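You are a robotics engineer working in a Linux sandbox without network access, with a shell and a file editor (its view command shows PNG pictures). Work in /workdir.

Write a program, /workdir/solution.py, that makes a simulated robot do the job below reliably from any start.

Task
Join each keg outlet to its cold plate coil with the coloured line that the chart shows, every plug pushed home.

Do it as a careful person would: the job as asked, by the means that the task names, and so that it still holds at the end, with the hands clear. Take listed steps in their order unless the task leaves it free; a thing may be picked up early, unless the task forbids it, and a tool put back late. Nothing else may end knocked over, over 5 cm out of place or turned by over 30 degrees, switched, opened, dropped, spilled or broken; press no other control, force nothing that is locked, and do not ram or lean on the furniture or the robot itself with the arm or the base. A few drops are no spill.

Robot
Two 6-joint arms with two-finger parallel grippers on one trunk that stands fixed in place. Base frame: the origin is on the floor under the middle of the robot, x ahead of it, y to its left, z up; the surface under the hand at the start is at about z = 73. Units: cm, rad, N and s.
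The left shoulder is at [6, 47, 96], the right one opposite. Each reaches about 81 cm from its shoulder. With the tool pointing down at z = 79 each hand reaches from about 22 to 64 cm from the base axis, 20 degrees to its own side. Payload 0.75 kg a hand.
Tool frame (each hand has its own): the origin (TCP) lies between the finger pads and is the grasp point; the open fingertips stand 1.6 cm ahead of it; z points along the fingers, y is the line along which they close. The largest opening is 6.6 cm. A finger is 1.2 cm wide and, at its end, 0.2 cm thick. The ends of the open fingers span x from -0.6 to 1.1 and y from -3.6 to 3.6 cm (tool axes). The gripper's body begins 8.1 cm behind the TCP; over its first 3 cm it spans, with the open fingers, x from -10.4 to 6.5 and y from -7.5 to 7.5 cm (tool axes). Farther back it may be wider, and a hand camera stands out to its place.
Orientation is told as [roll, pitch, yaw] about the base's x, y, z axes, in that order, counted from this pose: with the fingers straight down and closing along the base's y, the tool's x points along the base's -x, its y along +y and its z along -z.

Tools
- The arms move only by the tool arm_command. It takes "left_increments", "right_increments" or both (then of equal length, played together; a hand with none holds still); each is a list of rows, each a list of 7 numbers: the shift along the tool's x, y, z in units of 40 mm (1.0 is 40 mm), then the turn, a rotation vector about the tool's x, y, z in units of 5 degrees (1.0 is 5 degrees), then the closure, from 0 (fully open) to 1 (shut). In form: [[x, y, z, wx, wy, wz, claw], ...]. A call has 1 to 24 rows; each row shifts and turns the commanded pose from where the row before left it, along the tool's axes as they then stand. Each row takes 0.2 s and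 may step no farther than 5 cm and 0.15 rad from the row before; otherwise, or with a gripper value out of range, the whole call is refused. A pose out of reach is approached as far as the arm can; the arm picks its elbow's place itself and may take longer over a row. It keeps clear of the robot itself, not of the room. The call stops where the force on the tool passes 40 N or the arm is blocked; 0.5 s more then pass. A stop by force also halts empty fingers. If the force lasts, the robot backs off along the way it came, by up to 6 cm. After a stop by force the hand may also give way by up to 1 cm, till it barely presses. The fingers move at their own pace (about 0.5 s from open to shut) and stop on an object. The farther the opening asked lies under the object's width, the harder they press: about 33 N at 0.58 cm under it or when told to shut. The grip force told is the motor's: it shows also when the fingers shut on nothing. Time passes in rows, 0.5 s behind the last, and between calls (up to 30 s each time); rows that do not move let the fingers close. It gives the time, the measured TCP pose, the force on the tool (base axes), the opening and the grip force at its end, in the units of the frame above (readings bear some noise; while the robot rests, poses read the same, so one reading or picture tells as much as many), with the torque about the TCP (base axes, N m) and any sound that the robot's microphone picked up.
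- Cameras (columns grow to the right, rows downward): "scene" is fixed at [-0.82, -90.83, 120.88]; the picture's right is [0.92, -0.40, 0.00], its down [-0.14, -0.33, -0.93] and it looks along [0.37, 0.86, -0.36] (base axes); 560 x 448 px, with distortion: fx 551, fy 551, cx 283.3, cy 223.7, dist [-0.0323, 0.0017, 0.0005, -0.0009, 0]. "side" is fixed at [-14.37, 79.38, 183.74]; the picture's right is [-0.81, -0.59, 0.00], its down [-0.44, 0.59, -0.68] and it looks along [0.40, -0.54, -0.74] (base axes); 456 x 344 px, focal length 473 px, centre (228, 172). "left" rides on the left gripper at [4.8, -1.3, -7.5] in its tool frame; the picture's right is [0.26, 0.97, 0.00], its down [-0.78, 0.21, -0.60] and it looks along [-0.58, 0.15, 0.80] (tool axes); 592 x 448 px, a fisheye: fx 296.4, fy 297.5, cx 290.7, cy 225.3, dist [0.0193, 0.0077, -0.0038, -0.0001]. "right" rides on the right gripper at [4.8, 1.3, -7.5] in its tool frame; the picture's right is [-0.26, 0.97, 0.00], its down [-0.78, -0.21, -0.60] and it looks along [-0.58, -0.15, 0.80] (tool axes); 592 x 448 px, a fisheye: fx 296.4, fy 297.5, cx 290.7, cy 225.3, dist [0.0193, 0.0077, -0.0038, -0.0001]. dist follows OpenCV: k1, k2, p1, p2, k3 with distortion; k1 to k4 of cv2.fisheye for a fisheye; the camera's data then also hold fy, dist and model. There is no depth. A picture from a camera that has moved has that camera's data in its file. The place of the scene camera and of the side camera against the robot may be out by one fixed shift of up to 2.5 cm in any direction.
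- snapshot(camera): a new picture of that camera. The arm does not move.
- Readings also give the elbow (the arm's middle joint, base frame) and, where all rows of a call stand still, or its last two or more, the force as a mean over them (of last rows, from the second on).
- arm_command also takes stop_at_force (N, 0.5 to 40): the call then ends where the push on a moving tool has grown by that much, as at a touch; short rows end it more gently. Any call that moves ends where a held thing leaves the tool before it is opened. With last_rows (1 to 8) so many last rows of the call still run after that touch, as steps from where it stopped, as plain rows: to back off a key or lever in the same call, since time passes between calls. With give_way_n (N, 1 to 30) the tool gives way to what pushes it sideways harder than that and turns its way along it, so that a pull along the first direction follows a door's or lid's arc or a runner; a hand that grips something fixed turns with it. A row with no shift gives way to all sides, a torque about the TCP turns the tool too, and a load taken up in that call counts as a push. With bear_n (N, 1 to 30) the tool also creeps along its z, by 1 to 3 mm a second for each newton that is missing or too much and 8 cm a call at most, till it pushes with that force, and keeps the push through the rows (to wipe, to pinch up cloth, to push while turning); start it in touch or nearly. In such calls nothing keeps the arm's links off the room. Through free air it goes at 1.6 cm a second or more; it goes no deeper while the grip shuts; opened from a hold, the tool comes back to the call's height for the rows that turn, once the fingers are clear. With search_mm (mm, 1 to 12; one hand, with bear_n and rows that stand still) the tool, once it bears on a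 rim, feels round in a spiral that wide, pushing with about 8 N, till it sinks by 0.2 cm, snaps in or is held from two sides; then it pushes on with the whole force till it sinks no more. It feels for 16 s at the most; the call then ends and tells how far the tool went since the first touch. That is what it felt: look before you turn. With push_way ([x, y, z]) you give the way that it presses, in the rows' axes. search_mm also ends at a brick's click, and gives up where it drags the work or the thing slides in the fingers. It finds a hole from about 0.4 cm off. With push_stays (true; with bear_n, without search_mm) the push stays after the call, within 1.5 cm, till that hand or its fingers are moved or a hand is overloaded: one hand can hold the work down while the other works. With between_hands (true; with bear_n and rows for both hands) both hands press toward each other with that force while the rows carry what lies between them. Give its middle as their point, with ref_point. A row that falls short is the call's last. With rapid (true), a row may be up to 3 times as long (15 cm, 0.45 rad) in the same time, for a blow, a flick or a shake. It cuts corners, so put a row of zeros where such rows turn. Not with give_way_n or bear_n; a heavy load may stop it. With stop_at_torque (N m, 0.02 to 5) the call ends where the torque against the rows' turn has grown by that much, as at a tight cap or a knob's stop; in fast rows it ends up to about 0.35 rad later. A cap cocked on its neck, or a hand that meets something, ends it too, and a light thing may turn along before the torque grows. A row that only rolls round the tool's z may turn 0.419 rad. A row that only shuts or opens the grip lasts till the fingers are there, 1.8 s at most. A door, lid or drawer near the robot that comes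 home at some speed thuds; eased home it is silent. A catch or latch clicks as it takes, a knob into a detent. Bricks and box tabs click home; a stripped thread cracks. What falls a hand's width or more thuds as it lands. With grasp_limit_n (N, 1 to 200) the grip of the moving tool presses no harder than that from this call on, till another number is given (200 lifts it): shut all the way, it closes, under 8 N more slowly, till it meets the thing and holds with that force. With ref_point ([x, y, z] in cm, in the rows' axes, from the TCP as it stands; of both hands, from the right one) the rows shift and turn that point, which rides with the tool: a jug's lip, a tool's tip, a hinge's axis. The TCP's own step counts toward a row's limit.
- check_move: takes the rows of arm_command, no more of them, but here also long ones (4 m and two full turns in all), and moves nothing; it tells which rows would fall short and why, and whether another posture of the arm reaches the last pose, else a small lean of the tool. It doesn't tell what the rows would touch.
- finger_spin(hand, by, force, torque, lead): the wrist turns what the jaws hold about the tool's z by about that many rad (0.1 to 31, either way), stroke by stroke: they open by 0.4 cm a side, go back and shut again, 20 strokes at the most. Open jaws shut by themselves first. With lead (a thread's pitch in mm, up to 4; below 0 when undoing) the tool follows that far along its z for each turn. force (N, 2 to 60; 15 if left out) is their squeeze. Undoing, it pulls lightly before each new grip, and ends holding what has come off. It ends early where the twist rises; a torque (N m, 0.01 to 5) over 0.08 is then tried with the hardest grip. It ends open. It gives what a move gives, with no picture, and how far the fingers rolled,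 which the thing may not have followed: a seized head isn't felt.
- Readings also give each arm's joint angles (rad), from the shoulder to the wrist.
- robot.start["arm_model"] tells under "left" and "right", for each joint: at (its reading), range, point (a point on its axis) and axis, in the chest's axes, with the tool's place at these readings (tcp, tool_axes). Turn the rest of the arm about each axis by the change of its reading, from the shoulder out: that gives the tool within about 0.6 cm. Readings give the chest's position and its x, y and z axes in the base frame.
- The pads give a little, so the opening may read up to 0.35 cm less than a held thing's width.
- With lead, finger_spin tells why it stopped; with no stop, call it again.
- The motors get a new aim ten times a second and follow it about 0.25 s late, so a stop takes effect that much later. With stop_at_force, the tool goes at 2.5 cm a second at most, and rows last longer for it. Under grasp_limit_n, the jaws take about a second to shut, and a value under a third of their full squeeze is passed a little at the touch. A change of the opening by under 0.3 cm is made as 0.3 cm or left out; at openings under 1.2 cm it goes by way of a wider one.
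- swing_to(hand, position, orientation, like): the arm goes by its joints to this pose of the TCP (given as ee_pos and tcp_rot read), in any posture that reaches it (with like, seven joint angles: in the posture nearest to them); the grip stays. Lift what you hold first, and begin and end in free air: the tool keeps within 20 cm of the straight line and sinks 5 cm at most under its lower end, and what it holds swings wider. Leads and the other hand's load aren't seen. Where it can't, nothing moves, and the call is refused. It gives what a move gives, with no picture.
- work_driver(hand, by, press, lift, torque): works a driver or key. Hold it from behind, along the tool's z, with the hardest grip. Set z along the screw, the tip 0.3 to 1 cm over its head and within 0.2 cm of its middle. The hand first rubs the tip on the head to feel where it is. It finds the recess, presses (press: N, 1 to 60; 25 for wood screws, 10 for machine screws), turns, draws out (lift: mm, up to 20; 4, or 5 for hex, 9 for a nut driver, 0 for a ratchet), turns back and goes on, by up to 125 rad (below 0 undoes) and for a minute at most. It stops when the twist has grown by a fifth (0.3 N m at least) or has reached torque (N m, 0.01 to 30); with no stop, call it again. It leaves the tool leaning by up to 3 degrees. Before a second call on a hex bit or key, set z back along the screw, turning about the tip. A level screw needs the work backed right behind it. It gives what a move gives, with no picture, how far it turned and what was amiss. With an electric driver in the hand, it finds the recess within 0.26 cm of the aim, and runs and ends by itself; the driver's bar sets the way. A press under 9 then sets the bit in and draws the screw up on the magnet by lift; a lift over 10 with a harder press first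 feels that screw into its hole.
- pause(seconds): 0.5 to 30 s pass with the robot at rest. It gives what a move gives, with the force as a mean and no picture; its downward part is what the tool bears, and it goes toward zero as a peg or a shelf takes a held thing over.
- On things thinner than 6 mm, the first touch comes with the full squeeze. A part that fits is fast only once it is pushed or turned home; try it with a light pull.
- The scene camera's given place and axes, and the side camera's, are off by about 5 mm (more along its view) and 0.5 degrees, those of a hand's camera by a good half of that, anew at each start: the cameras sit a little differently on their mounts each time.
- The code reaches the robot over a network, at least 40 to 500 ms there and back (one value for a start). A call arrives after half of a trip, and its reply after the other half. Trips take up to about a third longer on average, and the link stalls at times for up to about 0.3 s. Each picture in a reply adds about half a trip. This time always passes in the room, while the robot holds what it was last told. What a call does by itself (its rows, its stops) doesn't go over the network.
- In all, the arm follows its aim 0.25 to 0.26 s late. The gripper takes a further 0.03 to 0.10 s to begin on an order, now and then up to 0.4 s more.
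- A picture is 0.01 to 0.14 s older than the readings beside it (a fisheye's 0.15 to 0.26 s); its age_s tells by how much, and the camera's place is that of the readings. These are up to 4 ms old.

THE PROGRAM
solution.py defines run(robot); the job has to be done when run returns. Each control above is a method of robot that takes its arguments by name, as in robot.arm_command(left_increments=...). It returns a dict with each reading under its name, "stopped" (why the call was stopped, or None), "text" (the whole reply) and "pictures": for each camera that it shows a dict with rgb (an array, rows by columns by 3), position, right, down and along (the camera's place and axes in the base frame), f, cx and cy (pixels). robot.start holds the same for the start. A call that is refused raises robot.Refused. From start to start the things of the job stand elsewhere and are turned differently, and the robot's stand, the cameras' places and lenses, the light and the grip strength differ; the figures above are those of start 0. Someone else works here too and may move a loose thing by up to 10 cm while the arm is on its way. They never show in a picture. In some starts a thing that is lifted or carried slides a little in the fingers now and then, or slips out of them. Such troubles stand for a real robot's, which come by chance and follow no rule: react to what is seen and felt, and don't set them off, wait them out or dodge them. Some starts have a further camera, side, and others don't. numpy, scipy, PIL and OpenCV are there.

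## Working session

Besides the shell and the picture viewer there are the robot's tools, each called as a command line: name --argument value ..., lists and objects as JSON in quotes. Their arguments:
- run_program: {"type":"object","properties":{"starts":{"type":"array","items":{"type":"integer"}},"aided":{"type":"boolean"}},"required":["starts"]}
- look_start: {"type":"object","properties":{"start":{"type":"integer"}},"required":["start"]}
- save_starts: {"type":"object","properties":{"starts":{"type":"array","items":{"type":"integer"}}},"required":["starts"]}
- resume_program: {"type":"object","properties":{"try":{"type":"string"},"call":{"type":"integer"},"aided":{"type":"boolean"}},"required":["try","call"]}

Start 0 reads:
time_s: 0.0
left_ee_pos: [39.13, 14.38, 97.84]
left_tcp_rot: [0.012, 0.01, -0.004]
left_contact_force: [-0.3, -0.2, -0.5]
left_moment: [0.01, -0.01, 0.03]
left_grip_width: 6.61
left_grip_force: 0.1
left_joint angles: [0.778, 0.394, 0.0, 1.297, 0.0, 1.468, 0.773]
left_elbow: [18.1, 35.11, 121.39]
right_ee_pos: [26.79, -10.84, 107.12]
right_tcp_rot: [-0.012, 0.009, 0.005]
right_contact_force: [0.7, 0.2, -0.6]
right_moment: [0.01, 0.06, 0.0]
right_grip_width: 6.61
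right_grip_force: 0.0
right_joint angles: [1.049, 0.213, 0.0, 1.257, 0.002, 1.686, 1.042]
right_elbow: [12.1, -36.49, 124.11]
chest position: [-0.0, -0.01, 95.98]
chest axes: [[1.0, 0.0, 0.0], [0.0, 1.0, 0.0], [0.0, 0.0, 1.0]]
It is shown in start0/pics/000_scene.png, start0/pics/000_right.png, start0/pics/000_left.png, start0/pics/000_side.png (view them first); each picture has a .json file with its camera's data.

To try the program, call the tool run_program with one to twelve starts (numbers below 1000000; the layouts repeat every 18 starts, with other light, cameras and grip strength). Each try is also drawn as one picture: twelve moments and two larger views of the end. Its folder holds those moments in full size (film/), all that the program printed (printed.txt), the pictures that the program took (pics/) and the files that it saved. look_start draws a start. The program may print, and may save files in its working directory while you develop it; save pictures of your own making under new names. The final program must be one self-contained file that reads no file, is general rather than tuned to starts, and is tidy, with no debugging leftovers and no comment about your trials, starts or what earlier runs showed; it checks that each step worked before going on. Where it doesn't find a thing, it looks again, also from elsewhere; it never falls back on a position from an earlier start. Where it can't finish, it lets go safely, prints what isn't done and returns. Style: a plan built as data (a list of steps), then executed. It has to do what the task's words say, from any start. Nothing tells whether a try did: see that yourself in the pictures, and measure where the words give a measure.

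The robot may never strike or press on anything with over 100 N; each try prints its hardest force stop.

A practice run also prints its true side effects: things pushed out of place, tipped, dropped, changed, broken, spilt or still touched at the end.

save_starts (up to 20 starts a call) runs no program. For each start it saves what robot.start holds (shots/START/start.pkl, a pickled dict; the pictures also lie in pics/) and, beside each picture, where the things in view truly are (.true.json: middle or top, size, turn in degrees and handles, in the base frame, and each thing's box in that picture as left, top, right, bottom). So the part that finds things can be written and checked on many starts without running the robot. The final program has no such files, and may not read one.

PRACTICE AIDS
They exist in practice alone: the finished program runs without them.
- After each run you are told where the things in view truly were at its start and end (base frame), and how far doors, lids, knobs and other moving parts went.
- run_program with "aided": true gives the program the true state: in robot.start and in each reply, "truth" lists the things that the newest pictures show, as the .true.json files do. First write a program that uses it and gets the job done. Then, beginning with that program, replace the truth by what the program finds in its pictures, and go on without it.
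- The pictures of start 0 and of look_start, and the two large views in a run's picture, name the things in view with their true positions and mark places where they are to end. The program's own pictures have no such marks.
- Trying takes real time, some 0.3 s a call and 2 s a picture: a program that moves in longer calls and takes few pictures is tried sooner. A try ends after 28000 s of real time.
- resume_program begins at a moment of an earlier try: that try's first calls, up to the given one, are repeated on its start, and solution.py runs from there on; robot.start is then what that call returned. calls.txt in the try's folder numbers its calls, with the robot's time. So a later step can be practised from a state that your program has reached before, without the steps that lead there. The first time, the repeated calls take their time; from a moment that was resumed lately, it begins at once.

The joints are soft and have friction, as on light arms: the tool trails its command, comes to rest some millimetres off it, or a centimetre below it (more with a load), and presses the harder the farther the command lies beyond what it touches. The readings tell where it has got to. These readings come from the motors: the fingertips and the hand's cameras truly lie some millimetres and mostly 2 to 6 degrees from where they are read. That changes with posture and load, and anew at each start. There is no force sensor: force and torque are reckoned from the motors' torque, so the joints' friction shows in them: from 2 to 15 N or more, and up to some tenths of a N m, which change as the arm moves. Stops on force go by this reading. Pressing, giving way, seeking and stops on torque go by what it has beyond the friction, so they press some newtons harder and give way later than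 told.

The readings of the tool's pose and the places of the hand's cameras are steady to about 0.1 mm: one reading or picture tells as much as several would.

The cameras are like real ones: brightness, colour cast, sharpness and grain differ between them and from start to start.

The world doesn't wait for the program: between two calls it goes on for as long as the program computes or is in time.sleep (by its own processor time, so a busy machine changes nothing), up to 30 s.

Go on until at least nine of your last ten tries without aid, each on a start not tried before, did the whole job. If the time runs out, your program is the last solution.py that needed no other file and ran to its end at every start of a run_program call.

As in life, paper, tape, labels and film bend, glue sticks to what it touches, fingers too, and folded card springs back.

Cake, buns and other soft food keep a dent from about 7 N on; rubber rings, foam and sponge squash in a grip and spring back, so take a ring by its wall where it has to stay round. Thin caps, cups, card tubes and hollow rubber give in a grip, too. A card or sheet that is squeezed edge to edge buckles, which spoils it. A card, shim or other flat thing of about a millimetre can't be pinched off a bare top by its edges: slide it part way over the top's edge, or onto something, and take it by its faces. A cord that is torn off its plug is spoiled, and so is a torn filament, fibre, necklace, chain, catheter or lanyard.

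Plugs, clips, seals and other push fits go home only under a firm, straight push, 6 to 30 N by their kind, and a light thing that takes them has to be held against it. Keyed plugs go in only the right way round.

```bash
cd /workdir; ls -laR . | head -50; nproc; free -g; python3 -c "import cv2, numpy, scipy; print(cv2.__version__, numpy.__version__, scipy.__version__)"
```

```text
.:
total 16
drwxr-xr-x  4 agent agent 4096 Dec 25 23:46 .
drwxr-xr-x 22 root  root  4096 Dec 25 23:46 ..
drwxr-xr-x  2 agent agent 4096 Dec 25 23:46 pics
drwxr-xr-x  3 agent agent 4096 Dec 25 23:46 start0

./pics:
total 8
drwxr-xr-x 2 agent agent 4096 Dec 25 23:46 .
drwxr-xr-x 4 agent agent 4096 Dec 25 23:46 ..

./start0:
total 12
drwxr-xr-x 3 agent agent 4096 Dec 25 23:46 .
drwxr-xr-x 4 agent agent 4096 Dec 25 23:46 ..
drwxr-xr-x 2 agent agent 4096 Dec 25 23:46 pics

./start0/pics:
total 1332
drwxr-xr-x 2 agent agent   4096 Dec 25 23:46 .
drwxr-xr-x 3 agent agent   4096 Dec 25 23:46 ..
-rw-r--r-- 1 agent agent    270 Jan  1  1970 000_left.json
-rw-r--r-- 1 agent agent 369094 Jan  1  1970 000_left.png
-rw-r--r-- 1 agent agent    273 Jan  1  1970 000_right.json
-rw-r--r-- 1 agent agent 326546 Jan  1  1970 000_right.png
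-rw-r--r-- 1 agent agent    276 Jan  1  1970 000_scene.json
-rw-r--r-- 1 agent agent 346446 Jan  1  1970 000_scene.png
-rw-r--r-- 1 agent agent    196 Jan  1  1970 000_side.json
-rw-r--r-- 1 agent agent 289486 Jan  1  1970 000_side.png
2
               total        used        free      shared  buff/cache   available
Mem:               3           0           3           0           0           3
Swap:              0           0           0
4.12.0 2.3.5 1.16.1
```

View /workdir/start0/pics/000_scene.png

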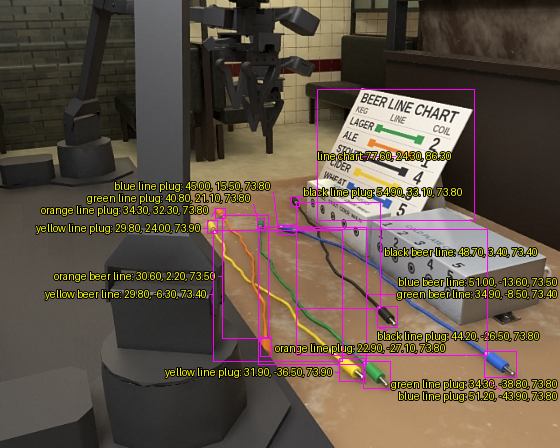

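View /workdir/start0/pics/000_right.png

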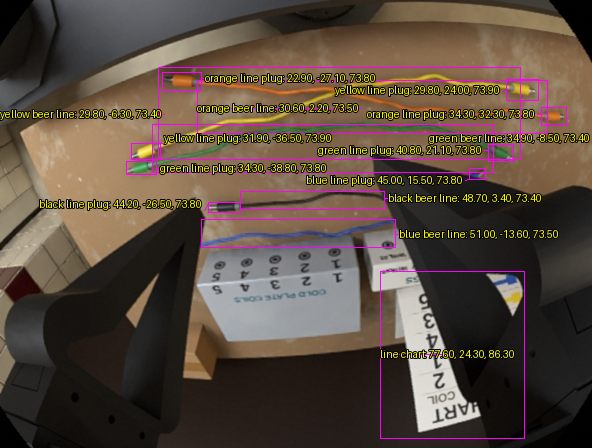

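View /workdir/start0/pics/000_left.png

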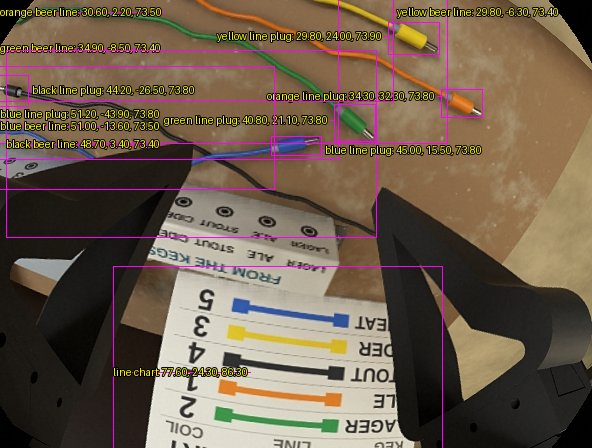

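View /workdir/start0/pics/000_side.png

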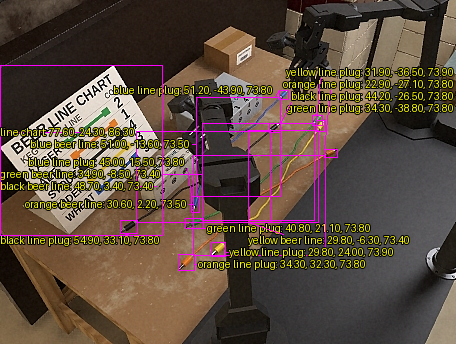

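save_starts --starts '[0,1,2,3,4,5,6,7,8,9,10,11,12,13,14,15,16,17]'

```text
shots/0: start.pkl, pics/000_scene.true.json, pics/000_right.true.json, pics/000_left.true.json, pics/000_side.true.json
shots/1: start.pkl, pics/000_scene.true.json, pics/000_right.true.json, pics/000_left.true.json, pics/000_side.true.json
shots/2: start.pkl, pics/000_scene.true.json, pics/000_right.true.json, pics/000_left.true.json, pics/000_side.true.json
shots/3: start.pkl, pics/000_scene.true.json, pics/000_right.true.json, pics/000_left.true.json, pics/000_side.true.json
shots/4: start.pkl, pics/000_scene.true.json, pics/000_right.true.json, pics/000_left.true.json, pics/000_side.true.json
shots/5: start.pkl, pics/000_scene.true.json, pics/000_right.true.json, pics/000_left.true.json, pics/000_side.true.json
shots/6: start.pkl, pics/000_scene.true.json, pics/000_right.true.json, pics/000_left.true.json, pics/000_side.true.json
shots/7: start.pkl, pics/000_scene.true.json, pics/000_right.true.json, pics/000_left.true.json, pics/000_side.true.json
shots/8: start.pkl, pics/000_scene.true.json, pics/000_right.true.json, pics/000_left.true.json, pics/000_side.true.json
shots/9: start.pkl, pics/000_scene.true.json, pics/000_right.true.json, pics/000_left.true.json, pics/000_side.true.json
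shots/10: start.pkl, pics/000_scene.true.json, pics/000_right.true.json, pics/000_left.true.json, pics/000_side.true.json
shots/11: start.pkl, pics/000_scene.true.json, pics/000_right.true.json, pics/000_left.true.json, pics/000_side.true.json
shots/12: start.pkl, pics/000_scene.true.json, pics/000_right.true.json, pics/000_left.true.json, pics/000_side.true.json
shots/13: start.pkl, pics/000_scene.true.json, pics/000_right.true.json, pics/000_left.true.json, pics/000_side.true.json
shots/14: start.pkl, pics/000_scene.true.json, pics/000_right.true.json, pics/000_left.true.json, pics/000_side.true.json
shots/15: start.pkl, pics/000_scene.true.json, pics/000_right.true.json, pics/000_left.true.json, pics/000_side.true.json
shots/16: start.pkl, pics/000_scene.true.json, pics/000_right.true.json, pics/000_left.true.json, pics/000_side.true.json
shots/17: start.pkl, pics/000_scene.true.json, pics/000_right.true.json, pics/000_left.true.json, pics/000_side.true.json
```

```bash
cd /workdir; cat start0/pics/*.json; ls -R shots | head -40; pip list 2>/dev/null
```

```text
{"position": [34.5, 13.15, 105.38], "right": [-0.2521, 0.9676, 0.013], "down": [0.7832, 0.196, 0.5899], "along": [0.5684, 0.1589, -0.8073], "f": 296.4, "cx": 290.7, "cy": 225.3, "fy": 297.5, "dist": [0.0193, 0.0077, -0.0038, -0.0001], "model": "fisheye", "age_s": 0.172}{"position": [21.99, -9.47, 114.61], "right": [0.2503, 0.968, -0.0146], "down": [0.7821, -0.1933, 0.5924], "along": [0.5707, -0.1597, -0.8054], "f": 296.4, "cx": 290.7, "cy": 225.3, "fy": 297.5, "dist": [0.0193, 0.0077, -0.0038, -0.0001], "model": "fisheye", "age_s": 0.23}{"position": [-0.82, -90.83, 120.88], "right": [0.9177, -0.3972, 0.0], "down": [-0.1425, -0.3292, -0.9334], "along": [0.3708, 0.8566, -0.3588], "f": 551.0, "cx": 283.3, "cy":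 223.7, "fy": 551.0, "dist": [-0.0323, 0.0017, 0.0005, -0.0009, 0], "model": "radial", "age_s": 0.102}{"position": [-14.37, 79.38, 183.74], "right": [-0.8052, -0.593, 0.0], "down": [-0.4367, 0.593, -0.6765], "along": [0.4012, -0.5448, -0.7364], "f": 472.6, "cx": 228.0, "cy": 172.0, "age_s": 0.115}shots:
0
1
10
11
12
13
14
15
16
17
2
3
4
5
6
7
8
9

shots/0:
pics
start.pkl

shots/0/pics:
000_left.json
000_left.png
000_left.true.json
000_right.json
000_right.png
000_right.true.json
000_scene.json
000_scene.png
000_scene.true.json
000_side.json
000_side.png
000_side.true.json

shots/1:
pics
```

```bash
cd /workdir; cat shots/0/pics/000_scene.true.json; echo; python3 -c "
import pickle
d=pickle.load(open('shots/0/start.pkl','rb'))
for k,v in d.items():
    if k=='pictures':
        for c,p in v.items(): print(c,{a:(b if a!='rgb' else b.shape) for a,b in p.items()})
    else: print(k,repr(v))
"; python3 -V; python3 -c "import matplotlib" ; python3 -c "import torch"; python3 -c "import sklearn"; python3 -c "import mujoco"; fc-list | head; which gcc g++
```

```text
{"time_s": 0.0, "things": [{"name": "green beer line", "centre": [34.9, -8.5, 73.4], "corners": [[39.8, 18.8, 73.8], [34.3, -36.3, 73.8], [34.3, -36.3, 73.8], [39.8, 18.8, 73.8]], "top_z": 73.8, "box": [258, 227, 366, 364]}, {"name": "green line plug", "centre": [40.8, 21.1, 73.8], "size": [1.6, 1.6, 5.4], "yaw": -23.0, "tilt": 90, "foot_top_z": [73.0, 74.6], "box": [257, 218, 264, 229]}, {"name": "green line plug", "centre": [34.3, -38.8, 73.8], "size": [1.6, 1.6, 5.4], "yaw": 180.0, "tilt": 90, "foot_top_z": [73.0, 74.6], "box": [363, 361, 390, 388]}, {"name": "orange beer line", "centre": [30.6, 2.2, 73.5], "corners": [[34.3, 29.8, 73.8], [23.8, -24.7, 73.8], [23.8, -24.7, 73.8], [34.3, 29.8, 73.8]], "top_z": 73.9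, "box": [222, 215, 268, 338]}, {"name": "orange line plug", "centre": [34.3, 32.3, 73.8], "size": [1.6, 1.6, 5.4], "yaw": 178.0, "tilt": 90, "foot_top_z": [72.8, 74.8], "box": [215, 208, 225, 218]}, {"name": "orange line plug", "centre": [22.9, -27.1, 73.8], "size": [1.6, 1.6, 5.4], "yaw": -21.0, "tilt": 90, "foot_top_z": [72.8, 74.8], "box": [260, 337, 271, 356]}, {"name": "black beer line", "centre": [48.7, 3.4, 73.4], "corners": [[54.4, 30.6, 73.8], [44.4, -24.0, 73.8], [44.4, -24.0, 73.8], [54.4, 30.6, 73.8]], "top_z": 73.8, "box": [296, 202, 380, 308]}, {"name": "black line plug", "centre": [54.9, 33.1, 73.8], "size": [1.6, 1.6, 5.4], "yaw": 173.0, "tilt": 90, "foot_top_z": [73.0, 74.6], "box": [291, 196, 299, 206]}, {"name": "black line plug", "centre": [44.2, -26.5, 73.8], "size": [1.6, 1.6, 5.4], "yaw": 174.0, "tilt": 90, "foot_top_z": [73.0, 74.6], "box": [377, 306, 397, 327]}, {"name": "yellow beer line", "centre": [29.8, -6.3, 73.4], "corners": [[29.6, 21.5, 73.7], [29.6, 21.5, 73.7], [31.7, -34.1, 73.7], [31.7, -34.1, 73.7]], "top_z": 73.7, "box": [213, 230, 342, 361]}, {"name": "yellow line plug", "centre": [29.8, 24.0, 73.9], "size": [1.6, 1.6, 5.4], "yaw": -158.0, "tilt": 94, "foot_top_z": [72.8, 75.0], "box": [207, 220, 217, 233]}, {"name": "yellow line plug", "centre": [31.9, -36.5, 73.9], "size": [1.6, 1.6, 5.4], "yaw": -27.0, "tilt": 94, "foot_top_z": [72.8, 75.0], "box": [339, 358, 365, 381]}, {"name": "blue beer line", "centre": [51.0, -13.6, 73.5], "corners": [[46.1, 13.2, 73.9], [46.1, 13.2, 73.9], [51.2, -41.4, 73.8], [51.2, -41.4, 73.8]], "top_z": 74.0, "box": [296, 229, 487, 355]}, {"name": "blue line plug", "centre": [45.0, 15.5, 73.8], "size": [1.6, 1.6, 5.4], "yaw": -143.0, "tilt": 87, "foot_top_z": [72.7, 74.9], "box": [277, 225, 296, 234]},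 {"name": "blue line plug", "centre": [51.2, -43.9, 73.8], "size": [1.6, 1.6, 5.4], "yaw": -1.0, "tilt": 90, "foot_top_z": [72.9, 74.7], "box": [484, 351, 516, 377]}, {"name": "line chart", "centre": [77.6, 24.3, 86.3], "size": [42.0, 19.3, 26.5], "yaw": -86.0, "tilt": 0, "foot_top_z": [73.0, 99.5], "box": [317, 89, 474, 220]}]}
stopped None
text 'time_s: 0.0\nleft_ee_pos: [39.13, 14.38, 97.84]\nleft_tcp_rot: [0.012, 0.01, -0.004]\nleft_contact_force: [-0.3, -0.2, -0.5]\nleft_moment: [0.01, -0.01, 0.03]\nleft_grip_width: 6.61\nleft_grip_force: 0.1\nleft_joint angles: [0.778, 0.394, 0.0, 1.297, 0.0, 1.468, 0.773]\nleft_elbow: [18.1, 35.11, 121.39]\nright_ee_pos: [26.79, -10.84, 107.12]\nright_tcp_rot: [-0.012, 0.009, 0.005]\nright_contact_force: [0.7, 0.2, -0.6]\nright_moment: [0.01, 0.06, 0.0]\nright_grip_width: 6.61\nright_grip_force: 0.0\nright_joint angles: [1.049, 0.213, 0.0, 1.257, 0.002, 1.686, 1.042]\nright_elbow: [12.1, -36.49, 124.11]\nchest position: [-0.0, -0.01, 95.98]\nchest axes: [[1.0, 0.0, 0.0], [0.0, 1.0, 0.0], [0.0, 0.0, 1.0]]'
time_s 0.0
left_ee_pos [39.13, 14.38, 97.84]
left_tcp_rot [0.012, 0.01, -0.004]
left_contact_force [-0.3, -0.2, -0.5]
left_moment [0.01, -0.01, 0.03]
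left_grip_width 6.61
left_grip_force 0.1
left_joint angles [0.778, 0.394, 0.0, 1.297, 0.0, 1.468, 0.773]
left_elbow [18.1, 35.11, 121.39]
right_ee_pos [26.79, -10.84, 107.12]
right_tcp_rot [-0.012, 0.009, 0.005]
right_contact_force [0.7, 0.2, -0.6]
right_moment [0.01, 0.06, 0.0]
right_grip_width 6.61
right_grip_force 0.0
right_joint angles [1.049, 0.213, 0.0, 1.257, 0.002, 1.686, 1.042]
right_elbow [12.1, -36.49, 124.11]
chest position [-0.0, -0.01, 95.98]
chest axes [[1.0, 0.0, 0.0], [0.0, 1.0, 0.0], [0.0, 0.0, 1.0]]
scene {'position': array([ -0.82, -90.83, 120.88]), 'right': array([ 0.9177, -0.3972,  0.    ]), 'down': array([-0.1425, -0.3292, -0.9334]), 'along': array([ 0.3708,  0.8566, -0.3588]), 'f': 551.0, 'cx': 283.3, 'cy': 223.7, 'fy': 551.0, 'dist': array([-0.0323,  0.0017,  0.0005, -0.0009,  0.    ]), 'model': 'radial', 'age_s': 0.102, 'rgb': (448, 560, 3)}
right {'position': array([ 21.99,  -9.47, 114.61]), 'right': array([ 0.2503,  0.968 , -0.0146]), 'down': array([ 0.7821, -0.1933,  0.5924]), 'along': array([ 0.5707, -0.1597, -0.8054]), 'f': 296.4, 'cx': 290.7, 'cy': 225.3, 'fy': 297.5, 'dist': array([ 0.0193,  0.0077, -0.0038, -0.0001]), 'model': 'fisheye', 'age_s': 0.23, 'rgb': (448, 592, 3)}
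left {'position': array([ 34.5 ,  13.15, 105.38]), 'right': array([-0.2521,  0.9676,  0.013 ]), 'down': array([0.7832, 0.196 , 0.5899]), 'along': array([ 0.5684,  0.1589, -0.8073]), 'f': 296.4, 'cx': 290.7, 'cy': 225.3, 'fy': 297.5, 'dist': array([ 0.0193,  0.0077, -0.0038, -0.0001]), 'model': 'fisheye', 'age_s': 0.172, 'rgb': (448, 592, 3)}
side {'position': array([-14.37,  79.38, 183.74]), 'right': array([-0.8052, -0.593 ,  0.    ]), 'down': array([-0.4367,  0.593 , -0.6765]), 'along': array([ 0.4012, -0.5448, -0.7364]), 'f': 472.6, 'cx': 228.0, 'cy': 172.0, 'age_s': 0.115, 'rgb': (344, 456, 3)}
arm_model {'left': {'at': [0.77772, 0.39444, 0.0, 1.29643, 0.0, 1.46765, 0.77318], 'range': [[-3.05433, 3.05433], [-1.81514, 1.22173], [0.0, 0.0], [0.03491, 3.10669], [-3.05433, 3.05433], [-1.8326, 2.19911], [-3.05433, 3.05433]], 'point': [[6.0, 47.0, -4.81], [6.0, 47.0, 0.0], [6.0, 47.0, 0.0], [18.13, 35.05, 25.41], [32.28, 21.12, 23.01], [39.35, 14.16, 21.82], [39.23, 14.28, 11.34]], 'axis': [[0.0, 0.0, -1.0], [0.7016, 0.7125, 0.0], [0.0, 0.0, 0.0], [0.7016, 0.7125, 0.0], [-0.7074, 0.6966, 0.1197], [0.7016, 0.7125, 0.0001], [0.012, -0.0119, 0.9999]], 'slides': [False, False, False, False, False, False, False], 'tcp': [39.12, 14.39, 1.84], 'tool_axes': [[-0.9999, 0.0036, 0.0112], [0.0037, 0.9999, 0.0118], [-0.0112, 0.0119, -0.9999]]}, 'right': {'at': [1.04842, 0.2131, 0.0, 1.25646, 0.00209, 1.68686, 1.04231], 'range': [[-3.05433, 3.05433], [-1.81514, 1.22173], [0.0, 0.0], [0.03491, 3.10669], [-3.05433, 3.05433], [-1.8326, 2.19911], [-3.05433, 3.05433]], 'point': [[6.0, -47.0, -4.8], [6.0, -47.0, 0.0], [6.0, -47.0, 0.0], [12.07, -36.46, 28.06], [22.0, -19.21, 30.08], [26.96, -10.59, 31.09], [26.87, -10.72, 20.62]], 'axis': [[0.0, 0.0, 1.0], [-0.8666, 0.499, 0.0], [0.0, 0.0, 0.0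], [-0.8666, 0.499, 0.0], [0.4964, 0.8622, 0.101], [-0.8667, 0.4988, 0.002], [-0.0091, -0.0118, -0.9999]], 'slides': [False, False, False, False, False, False, False], 'tcp': [26.79, -10.83, 11.12], 'tool_axes': [[-1.0, -0.0055, 0.0084], [-0.0056, 0.9999, -0.0118], [-0.0083, -0.0118, -0.9999]]}}
Python 3.13.15Traceback (most recent call last):
  File "<string>", line 1, in <module>
    import matplotlib
ModuleNotFoundError: No module named 'matplotlib'
Traceback (most recent call last):
  File "<string>", line 1, in <module>
    import torch
ModuleNotFoundError: No module named 'torch'
Traceback (most recent call last):
  File "<string>", line 1, in <module>
    import sklearn
ModuleNotFoundError: No module named 'sklearn'
bash: fc-list: command not found
which: no gcc in (/usr/local/sbin:/usr/local/bin:/usr/sbin:/usr/bin:/sbin:/bin)
which: no g++ in (/usr/local/sbin:/usr/local/bin:/usr/sbin:/usr/bin:/sbin:/bin)
```

```bash
cd /workdir; mkdir -p v; cat > mont.py <<'E'
import sys,cv2,numpy as np
def mont(files,out,cols=3,scale=1.0,labels=None):
    ims=[cv2.imread(f) if isinstance(f,str) else f for f in files]
    ims=[cv2.resize(i,None,fx=scale,fy=scale,interpolation=cv2.INTER_AREA if scale<1 else cv2.INTER_CUBIC) for i in ims]
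    h=max(i.shape[0] for i in ims);w=max(i.shape[1] for i in ims)
    rows=(len(ims)+cols-1)//cols
    M=np.zeros((rows*h,cols*w,3),np.uint8)
    for k,i in enumerate(ims):
        i=i.copy()
        if labels: cv2.putText(i,str(labels[k]),(3,14),0,0.5,(0,255,255),1)
        M[k//cols*h:k//cols*h+i.shape[0],k%cols*w:k%cols*w+i.shape[1]]=i
    cv2.imwrite(out,M)
if __name__=='__main__':
    mont(sys.argv[4:],sys.argv[1],int(sys.argv[2]),float(sys.argv[3]),[f.split('/')[-1] for f in sys.argv[4:]])
E
python3 -c "
from mont import *
mont([f'shots/{i}/pics/000_scene.png' for i in range(9)],'v/a.png',3,1,list(range(9)))
mont([f'shots/{i}/pics/000_scene.png' for i in range(9,18)],'v/b.png',3,1,list(range(9,18)))
"
```

```text
(no output)
```

View /workdir/v/a.png

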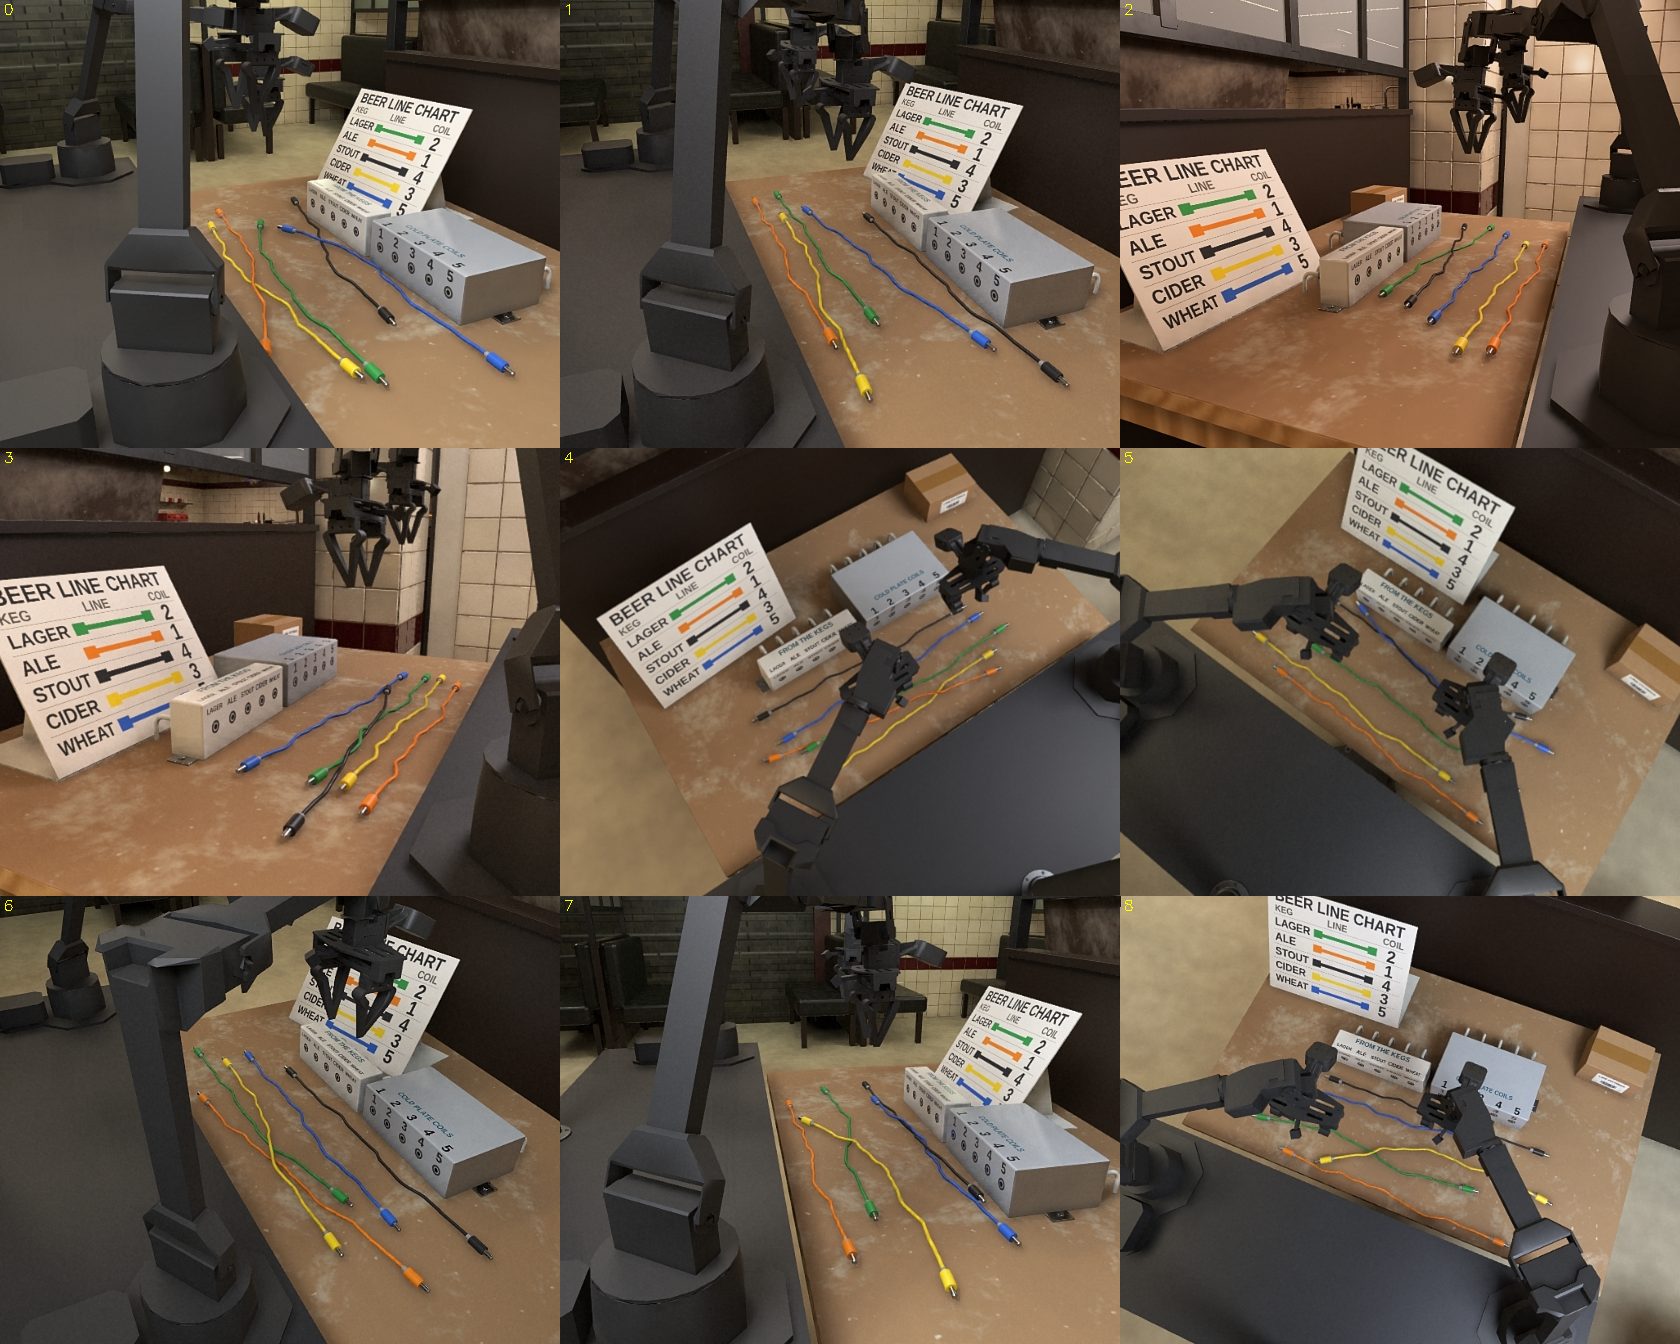

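View /workdir/v/b.png

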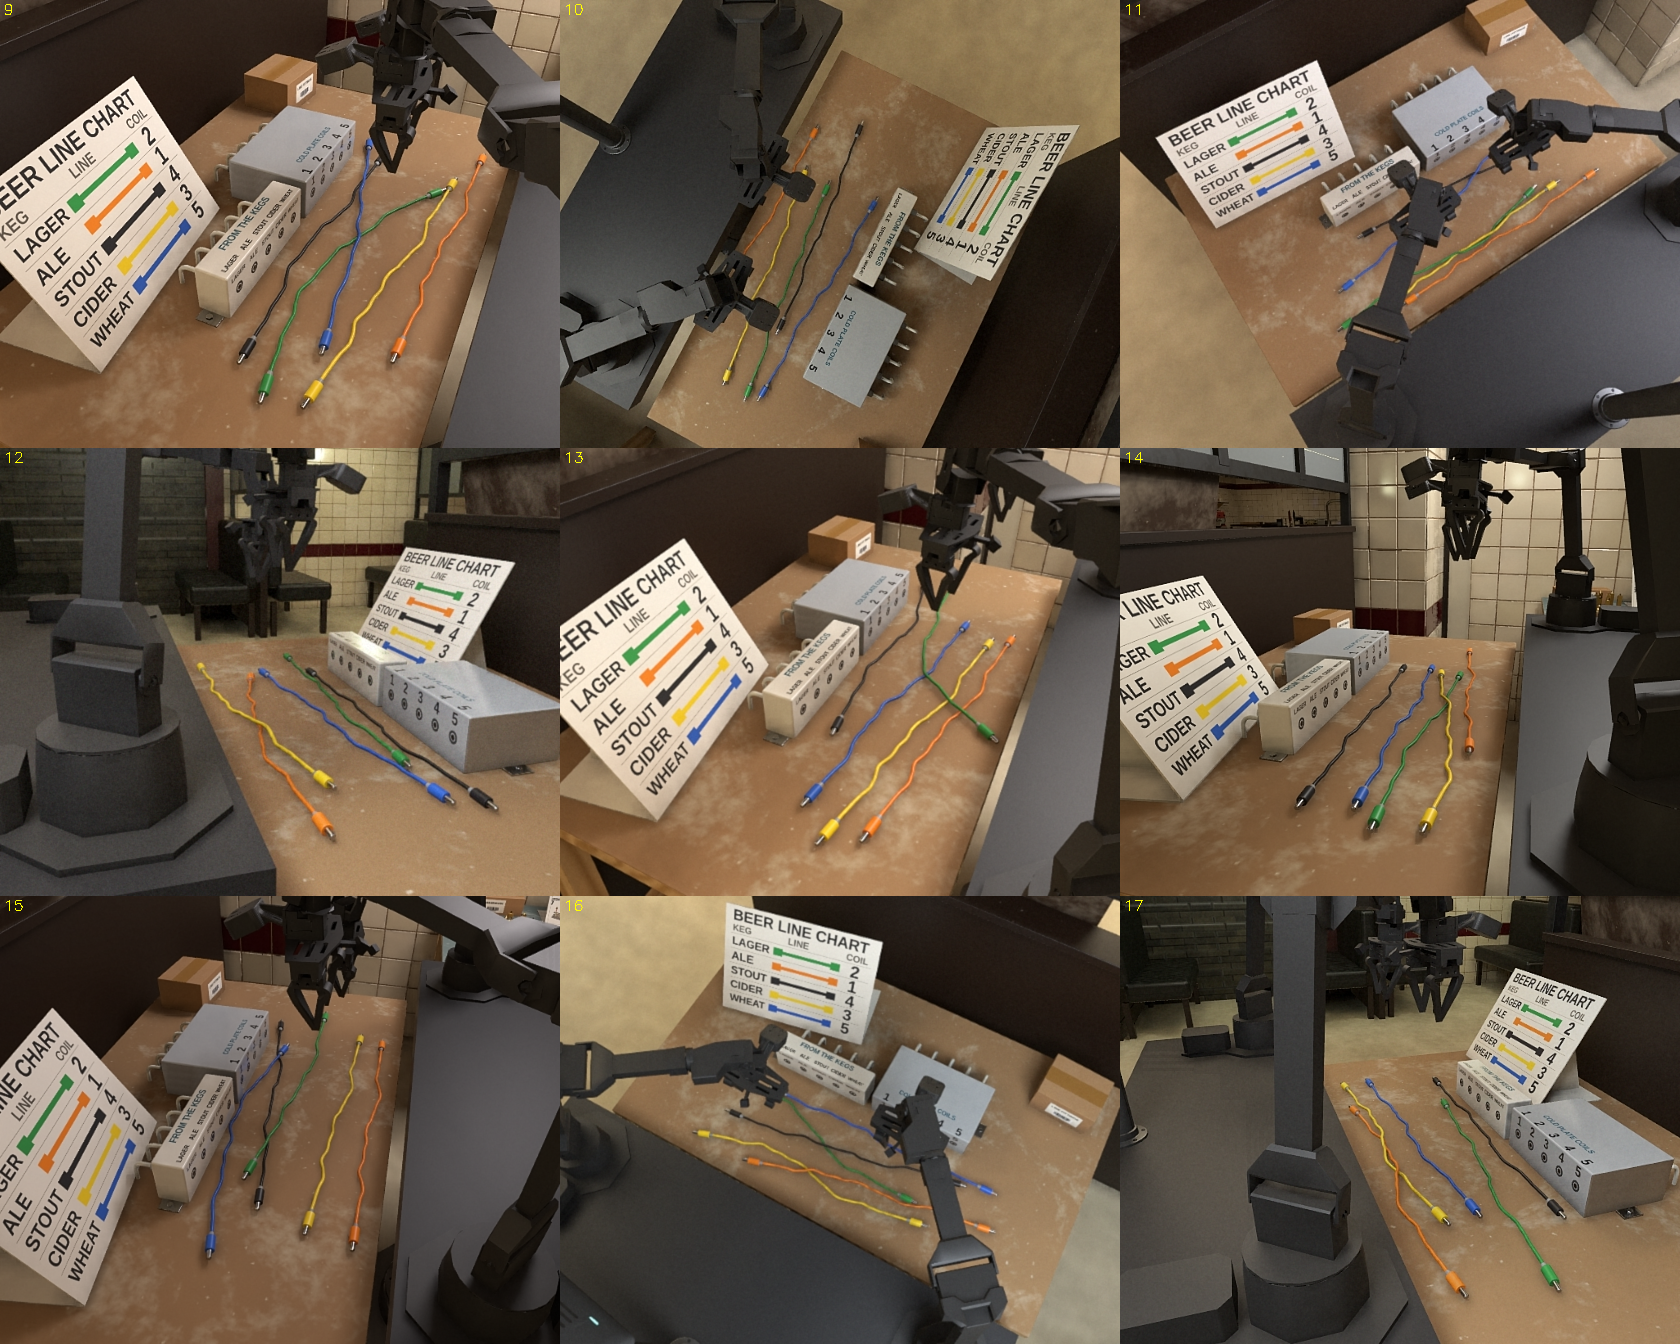

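```bash
cd /workdir; python3 -c "
import json,glob,pickle
for i in range(18):
    T={}
    for f in glob.glob(f'shots/{i}/pics/*.true.json'):
        for t in json.load(open(f))['things']:
            T[(t['name'],tuple(t['centre']))]=t
    d=pickle.load(open(f'shots/{i}/start.pkl','rb'))
    print(i,d['left_ee_pos'],d['right_ee_pos'],d['chest position'],d['arm_model']['left']['point'][1],d['arm_model']['right']['point'][1])
    for k,t in sorted(T.items()):
        if 'beer line' in k[0]: continue
        print('  ',k[0].replace(' line plug',''),t['centre'],t['yaw'],end=';')
    print()
"
python3 -c "
from mont import *
mont([f'shots/{i}/pics/000_{c}.png' for i in (1,2,3) for c in ('left','right')],'v/a.png',2,1.3)
"
```

```text
0 [39.13, 14.38, 97.84] [26.79, -10.84, 107.12] [-0.0, -0.01, 95.98] [6.0, 47.0, 0.0] [6.0, -47.0, 0.0]
   black [44.2, -26.5, 73.8] 174.0;   black [54.9, 33.1, 73.8] 173.0;   blue [45.0, 15.5, 73.8] -143.0;   blue [51.2, -43.9, 73.8] -1.0;   green [34.3, -38.8, 73.8] 180.0;   green [40.8, 21.1, 73.8] -23.0;   line chart [77.6, 24.3, 86.3] -86.0;   orange [22.9, -27.1, 73.8] -21.0;   orange [34.3, 32.3, 73.8] 178.0;   yellow [29.8, 24.0, 73.9] -158.0;   yellow [31.9, -36.5, 73.9] -27.0;
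1 [32.64, 13.51, 103.86] [32.55, -13.55, 100.64] [-0.0, -0.01, 96.0] [6.0, 47.0, 0.0] [6.0, -47.0, 0.0]
   black [49.7, 15.5, 73.8] 3.0;   black [53.2, -45.2, 73.8] -177.0;   blue [37.1, 24.7, 73.8] -169.0;   blue [48.0, -35.1, 73.8] -170.0;   green [32.7, 37.5, 73.8] 2.0;   green [34.4, -23.3, 73.8] -179.0;   orange [26.1, -26.6, 73.8] 0.0;   orange [26.3, 34.2, 73.8] 180.0;   yellow [26.8, -38.5, 73.8] -3.0;   yellow [30.5, 22.1, 73.8] -178.0;
2 [34.76, 5.64, 102.44] [30.78, -17.3, 107.0] [0.0, -0.01, 95.98] [6.0, 47.0, 0.0] [6.0, -47.0, 0.0]
   black [43.8, 12.4, 73.8] -178.0;   black [49.4, -48.1, 73.9] 5.0;   blue [35.9, -43.3, 73.8] 178.0;   blue [37.6, 17.4, 73.8] 179.0;   green [41.7, -50.5, 73.8] 174.0;   green [50.1, 9.4, 73.8] 0.0;   orange [24.7, -36.8, 73.8] -1.0;   orange [26.2, 24.0, 73.8] 178.0;   yellow [29.4, -35.0, 73.8] -1.0;   yellow [30.8, 25.8, 73.8] 178.0;
3 [33.58, 10.88, 100.56] [36.05, -21.07, 105.86] [-0.0, 0.03, 96.0] [6.0, 47.0, 0.0] [6.0, -47.0, 0.0]
   black [33.0, 35.1, 73.8] -178.0;   black [39.0, -25.2, 73.8] 12.0;   blue [38.9, -38.0, 73.8] 173.0;   blue [46.1, 22.4, 73.8] 173.0;   green [33.6, -38.7, 73.8] 179.0;   green [35.7, 21.8, 73.8] -1.0;   orange [26.0, -34.2, 73.8] 0.0;   orange [26.8, 26.6, 73.8] 179.0;   yellow [30.3, -39.2, 73.8] -1.0;   yellow [31.3, 21.6, 73.8] 179.0;
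4 [26.95, 10.41, 106.85] [36.8, -19.61, 103.1] [-0.01, -0.01, 96.0] [6.0, 47.0, 0.0] [6.0, -47.0, 0.0]
   black [46.1, -32.0, 73.8] 177.0;   black [48.8, 28.8, 73.8] -3.0;   blue [40.4, 26.4, 73.8] -178.0;   blue [41.8, -34.4, 73.8] -179.0;   green [35.2, -38.0, 73.8] 180.0;   green [35.2, 22.8, 73.8] -120.0;   orange [26.6, -27.9, 73.8] 170.0;   orange [38.0, 31.9, 73.9] -31.0;   yellow [28.3, 30.3, 73.8] 155.0;   yellow [31.0, -30.4, 73.8] 1.0;
5 [33.31, 11.54, 104.19] [37.22, -18.58, 97.91] [-0.0, 0.0, 96.01] [6.0, 47.0, 0.0] [6.0, -47.0, 0.0]
   black [49.4, 28.3, 73.8] 0.0;   black [51.6, -31.1, 73.8] -160.0;   blue [47.9, -40.0, 73.8] 8.0;   blue [51.9, 20.0, 73.8] 167.0;   green [35.6, -37.6, 73.8] 180.0;   green [35.8, 23.2, 73.8] 0.0;   orange [23.9, -34.2, 73.8] -1.0;   orange [25.3, 26.5, 73.8] 178.0;   yellow [28.0, -23.5, 73.8] -1.0;   yellow [29.5, 37.3, 73.8] 178.0;
6 [34.32, 8.0, 100.77] [35.01, -29.02, 108.92] [-0.0, -0.02, 96.0] [6.0, 47.0, 0.0] [6.0, -47.0, 0.0]
   black [47.8, 11.6, 73.8] 3.0;   black [51.2, -49.1, 73.8] -177.0;   blue [41.7, -37.9, 73.8] 180.0;   blue [41.8, 22.9, 73.8] -180.0;   green [30.8, 30.4, 73.8] 8.0;   green [37.0, -29.8, 73.8] -170.0;   orange [25.2, 9.9, 73.8] 178.0;   orange [38.1, -49.5, 73.8] 10.0;   yellow [30.4, -38.1, 73.8] 0.0;   yellow [35.5, 22.1, 73.8] -178.0;
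7 [38.25, 31.77, 101.1] [34.17, -8.44, 100.94] [0.0, -0.0, 96.0] [6.0, 47.0, 0.0] [6.0, -47.0, 0.0]
   black [46.3, 44.8, 73.8] -176.0;   black [51.3, -15.8, 73.8] 3.0;   blue [45.8, 32.6, 73.8] 6.0;   blue [51.0, -27.8, 73.8] -175.0;   green [32.2, -17.5, 73.8] 180.0;   green [34.3, 42.7, 73.8] -173.0;   line chart [77.6, 28.7, 86.3] -90.0;   orange [23.8, 33.6, 73.8] -178.0;   orange [26.6, -27.1, 73.8] 3.0;   yellow [26.7, 21.9, 73.8] 28.0;   yellow [37.9, -36.2, 73.8] 174.0;
8 [27.0, 10.15, 106.99] [38.78, -15.24, 97.77] [-0.01, -0.0, 96.0] [6.0, 47.0, 0.0] [6.0, -47.0, 0.0]
   black [47.9, 21.0, 73.8] 1.0;   black [49.4, -39.8, 73.8] -179.0;   blue [41.4, 35.6, 73.8] -175.0;   blue [46.2, -25.0, 73.8] -176.0;   green [30.0, 34.8, 73.8] -169.0;   green [32.9, -25.4, 73.8] -172.0;   orange [23.1, -37.2, 73.8] 0.0;   orange [24.0, 23.6, 73.8] 175.0;   yellow [25.6, 13.2, 73.8] -132.0;   yellow [37.5, -44.2, 73.8] -8.0;
9 [34.13, 8.98, 102.44] [38.11, -16.81, 97.87] [-0.02, -0.01, 96.02] [6.0, 47.0, 0.0] [6.0, -47.0, 0.0]
   black [46.9, -32.9, 73.8] 175.0;   black [47.8, 27.6, 73.8] 3.0;   blue [37.8, 21.0, 73.9] 6.0;   blue [51.5, -38.2, 73.8] -163.0;   green [32.3, -25.5, 73.8] -34.0;   green [42.2, 32.2, 73.8] -169.0;   orange [26.2, -43.3, 73.8] -1.0;   orange [27.4, 17.4, 73.8] 179.0;   yellow [30.0, -30.3, 73.8] -4.0;   yellow [35.9, 30.2, 73.8] 174.0;
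10 [27.9, 7.37, 104.6] [31.55, -15.86, 105.99] [0.0, -0.01, 95.99] [6.0, 47.0, 0.0] [6.0, -47.0, 0.0]
   black [36.0, 35.2, 73.8] 9.0;   black [41.8, -25.4, 73.8] 17.0;   blue [45.9, -43.7, 73.8] 176.0;   blue [49.7, 17.0, 73.8] 177.0;   green [35.6, 15.0, 73.8] 5.0;   green [42.2, -45.5, 73.8] -177.0;   orange [24.1, -32.6, 73.8] 0.0;   orange [24.7, 28.2, 73.8] 179.0;   yellow [27.8, 15.9, 73.8] -174.0;   yellow [34.9, -44.5, 73.8] 7.0;
11 [31.95, 15.02, 101.71] [33.68, -10.33, 104.49] [0.02, 0.02, 95.99] [6.0, 47.0, 0.0] [6.0, -47.0, 0.0]
   black [44.7, -38.7, 73.8] 177.0;   black [47.4, 22.0, 73.8] -3.0;   blue [38.2, 33.9, 73.8] 8.0;   blue [50.2, -25.6, 73.8] -113.0;   green [29.8, 39.1, 73.8] 5.0;   green [33.1, -21.1, 73.8] -169.0;   orange [26.2, 22.6, 73.8] -179.0;   orange [27.9, -38.2, 73.8] 2.0;   yellow [28.7, 33.5, 73.8] 179.0;   yellow [31.2, -27.3, 73.8] 2.0;
12 [33.71, 10.34, 97.88] [31.77, -15.41, 102.78] [0.0, -0.02, 96.01] [6.0, 47.0, 0.0] [6.0, -47.0, 0.0]
   black [48.3, 19.7, 73.8] 8.0;   black [51.1, -41.0, 73.8] -180.0;   blue [37.8, 21.9, 73.8] -172.0;   blue [46.5, -38.3, 73.8] -172.0;   green [46.5, -27.3, 73.8] 178.0;   green [46.9, 33.5, 73.8] 0.0;   orange [29.0, -41.1, 73.8] 180.0;   orange [34.2, 19.2, 73.8] 161.0;   yellow [24.8, 29.5, 73.8] -168.0;   yellow [33.0, -30.6, 73.9] 0.0;
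13 [32.99, 12.57, 102.08] [31.08, -16.69, 106.33] [-0.0, 0.01, 96.0] [6.0, 47.0, 0.0] [6.0, -47.0, 0.0]
   black [48.2, 17.0, 73.8] -173.0;   black [52.7, -43.1, 73.8] -167.0;   blue [37.1, -27.2, 73.8] 174.0;   blue [44.3, 33.1, 73.8] -4.0;   green [23.3, 6.9, 73.8] 33.0;   green [45.8, -45.4, 73.8] -177.0;   orange [26.1, -25.5, 73.8] -6.0;   orange [33.5, 34.8, 73.8] 173.0;   yellow [30.2, -22.0, 73.8] -6.0;   yellow [38.9, 38.1, 73.8] 171.0;
14 [27.75, 7.75, 106.3] [32.22, -14.33, 104.78] [0.02, 0.01, 96.0] [6.0, 47.0, 0.0] [6.0, -47.0, 0.0]
   black [45.7, 34.4, 73.8] 2.0;   black [47.7, -26.3, 73.8] -178.0;   blue [38.3, 32.8, 73.8] -178.0;   blue [40.6, -28.0, 73.8] -178.0;   green [32.6, -24.2, 73.8] 177.0;   green [34.7, 36.5, 73.8] 14.0;   orange [25.6, 13.3, 73.8] -173.0;   orange [33.0, -47.0, 73.8] 7.0;   yellow [28.1, 35.2, 73.8] 176.0;   yellow [37.4, -24.6, 73.8] 11.0;
15 [33.6, 24.91, 110.14] [33.8, -9.71, 97.81] [0.02, 0.01, 96.01] [6.0, 47.0, 0.0] [6.0, -47.0, 0.0]
   black [41.7, 29.4, 73.8] 9.0;   black [52.3, -30.5, 73.8] -175.0;   blue [46.6, 41.1, 73.9] -58.0;   blue [48.6, -18.8, 73.9] -138.0;   green [41.6, -37.7, 73.8] -180.0;   green [45.3, 22.9, 73.9] -89.0;   orange [24.1, 33.9, 73.8] -179.0;   orange [25.1, -26.9, 73.8] 1.0;   yellow [30.8, -28.3, 73.8] -1.0;   yellow [32.1, 32.5, 73.8] 179.0;
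16 [32.87, 12.78, 101.52] [36.25, -20.66, 103.54] [0.01, 0.01, 96.01] [6.0, 47.0, 0.0] [6.0, -47.0, 0.0]
   black [34.9, 25.2, 73.8] 5.0;   black [45.6, -34.6, 73.8] -170.0;   blue [46.2, 18.4, 73.8] 5.0;   blue [47.7, -42.4, 73.8] -179.0;   green [36.0, -25.6, 73.8] -180.0;   green [45.4, 33.7, 73.8] 179.0;   orange [25.8, 13.7, 73.8] 14.0;   orange [38.4, -45.7, 73.8] -172.0;   yellow [26.0, 29.2, 73.8] -162.0;   yellow [31.7, -30.4, 73.8] -169.0;
17 [32.2, 14.6, 103.18] [31.88, -15.16, 106.41] [-0.0, -0.01, 96.0] [6.0, 47.0, 0.0] [6.0, -47.0, 0.0]
   black [50.0, -30.1, 73.8] 179.0;   black [51.0, 30.7, 73.8] -1.0;   blue [33.1, 35.3, 73.8] -176.0;   blue [36.5, -25.4, 73.8] -177.0;   green [40.2, -44.0, 73.8] 173.0;   green [47.8, 16.4, 73.8] -7.0;   orange [25.4, 19.2, 73.8] 10.0;   orange [26.7, -41.1, 73.8] -173.0;   yellow [26.2, 34.5, 73.8] 8.0;   yellow [30.3, -25.9, 73.8] -169.0;
```

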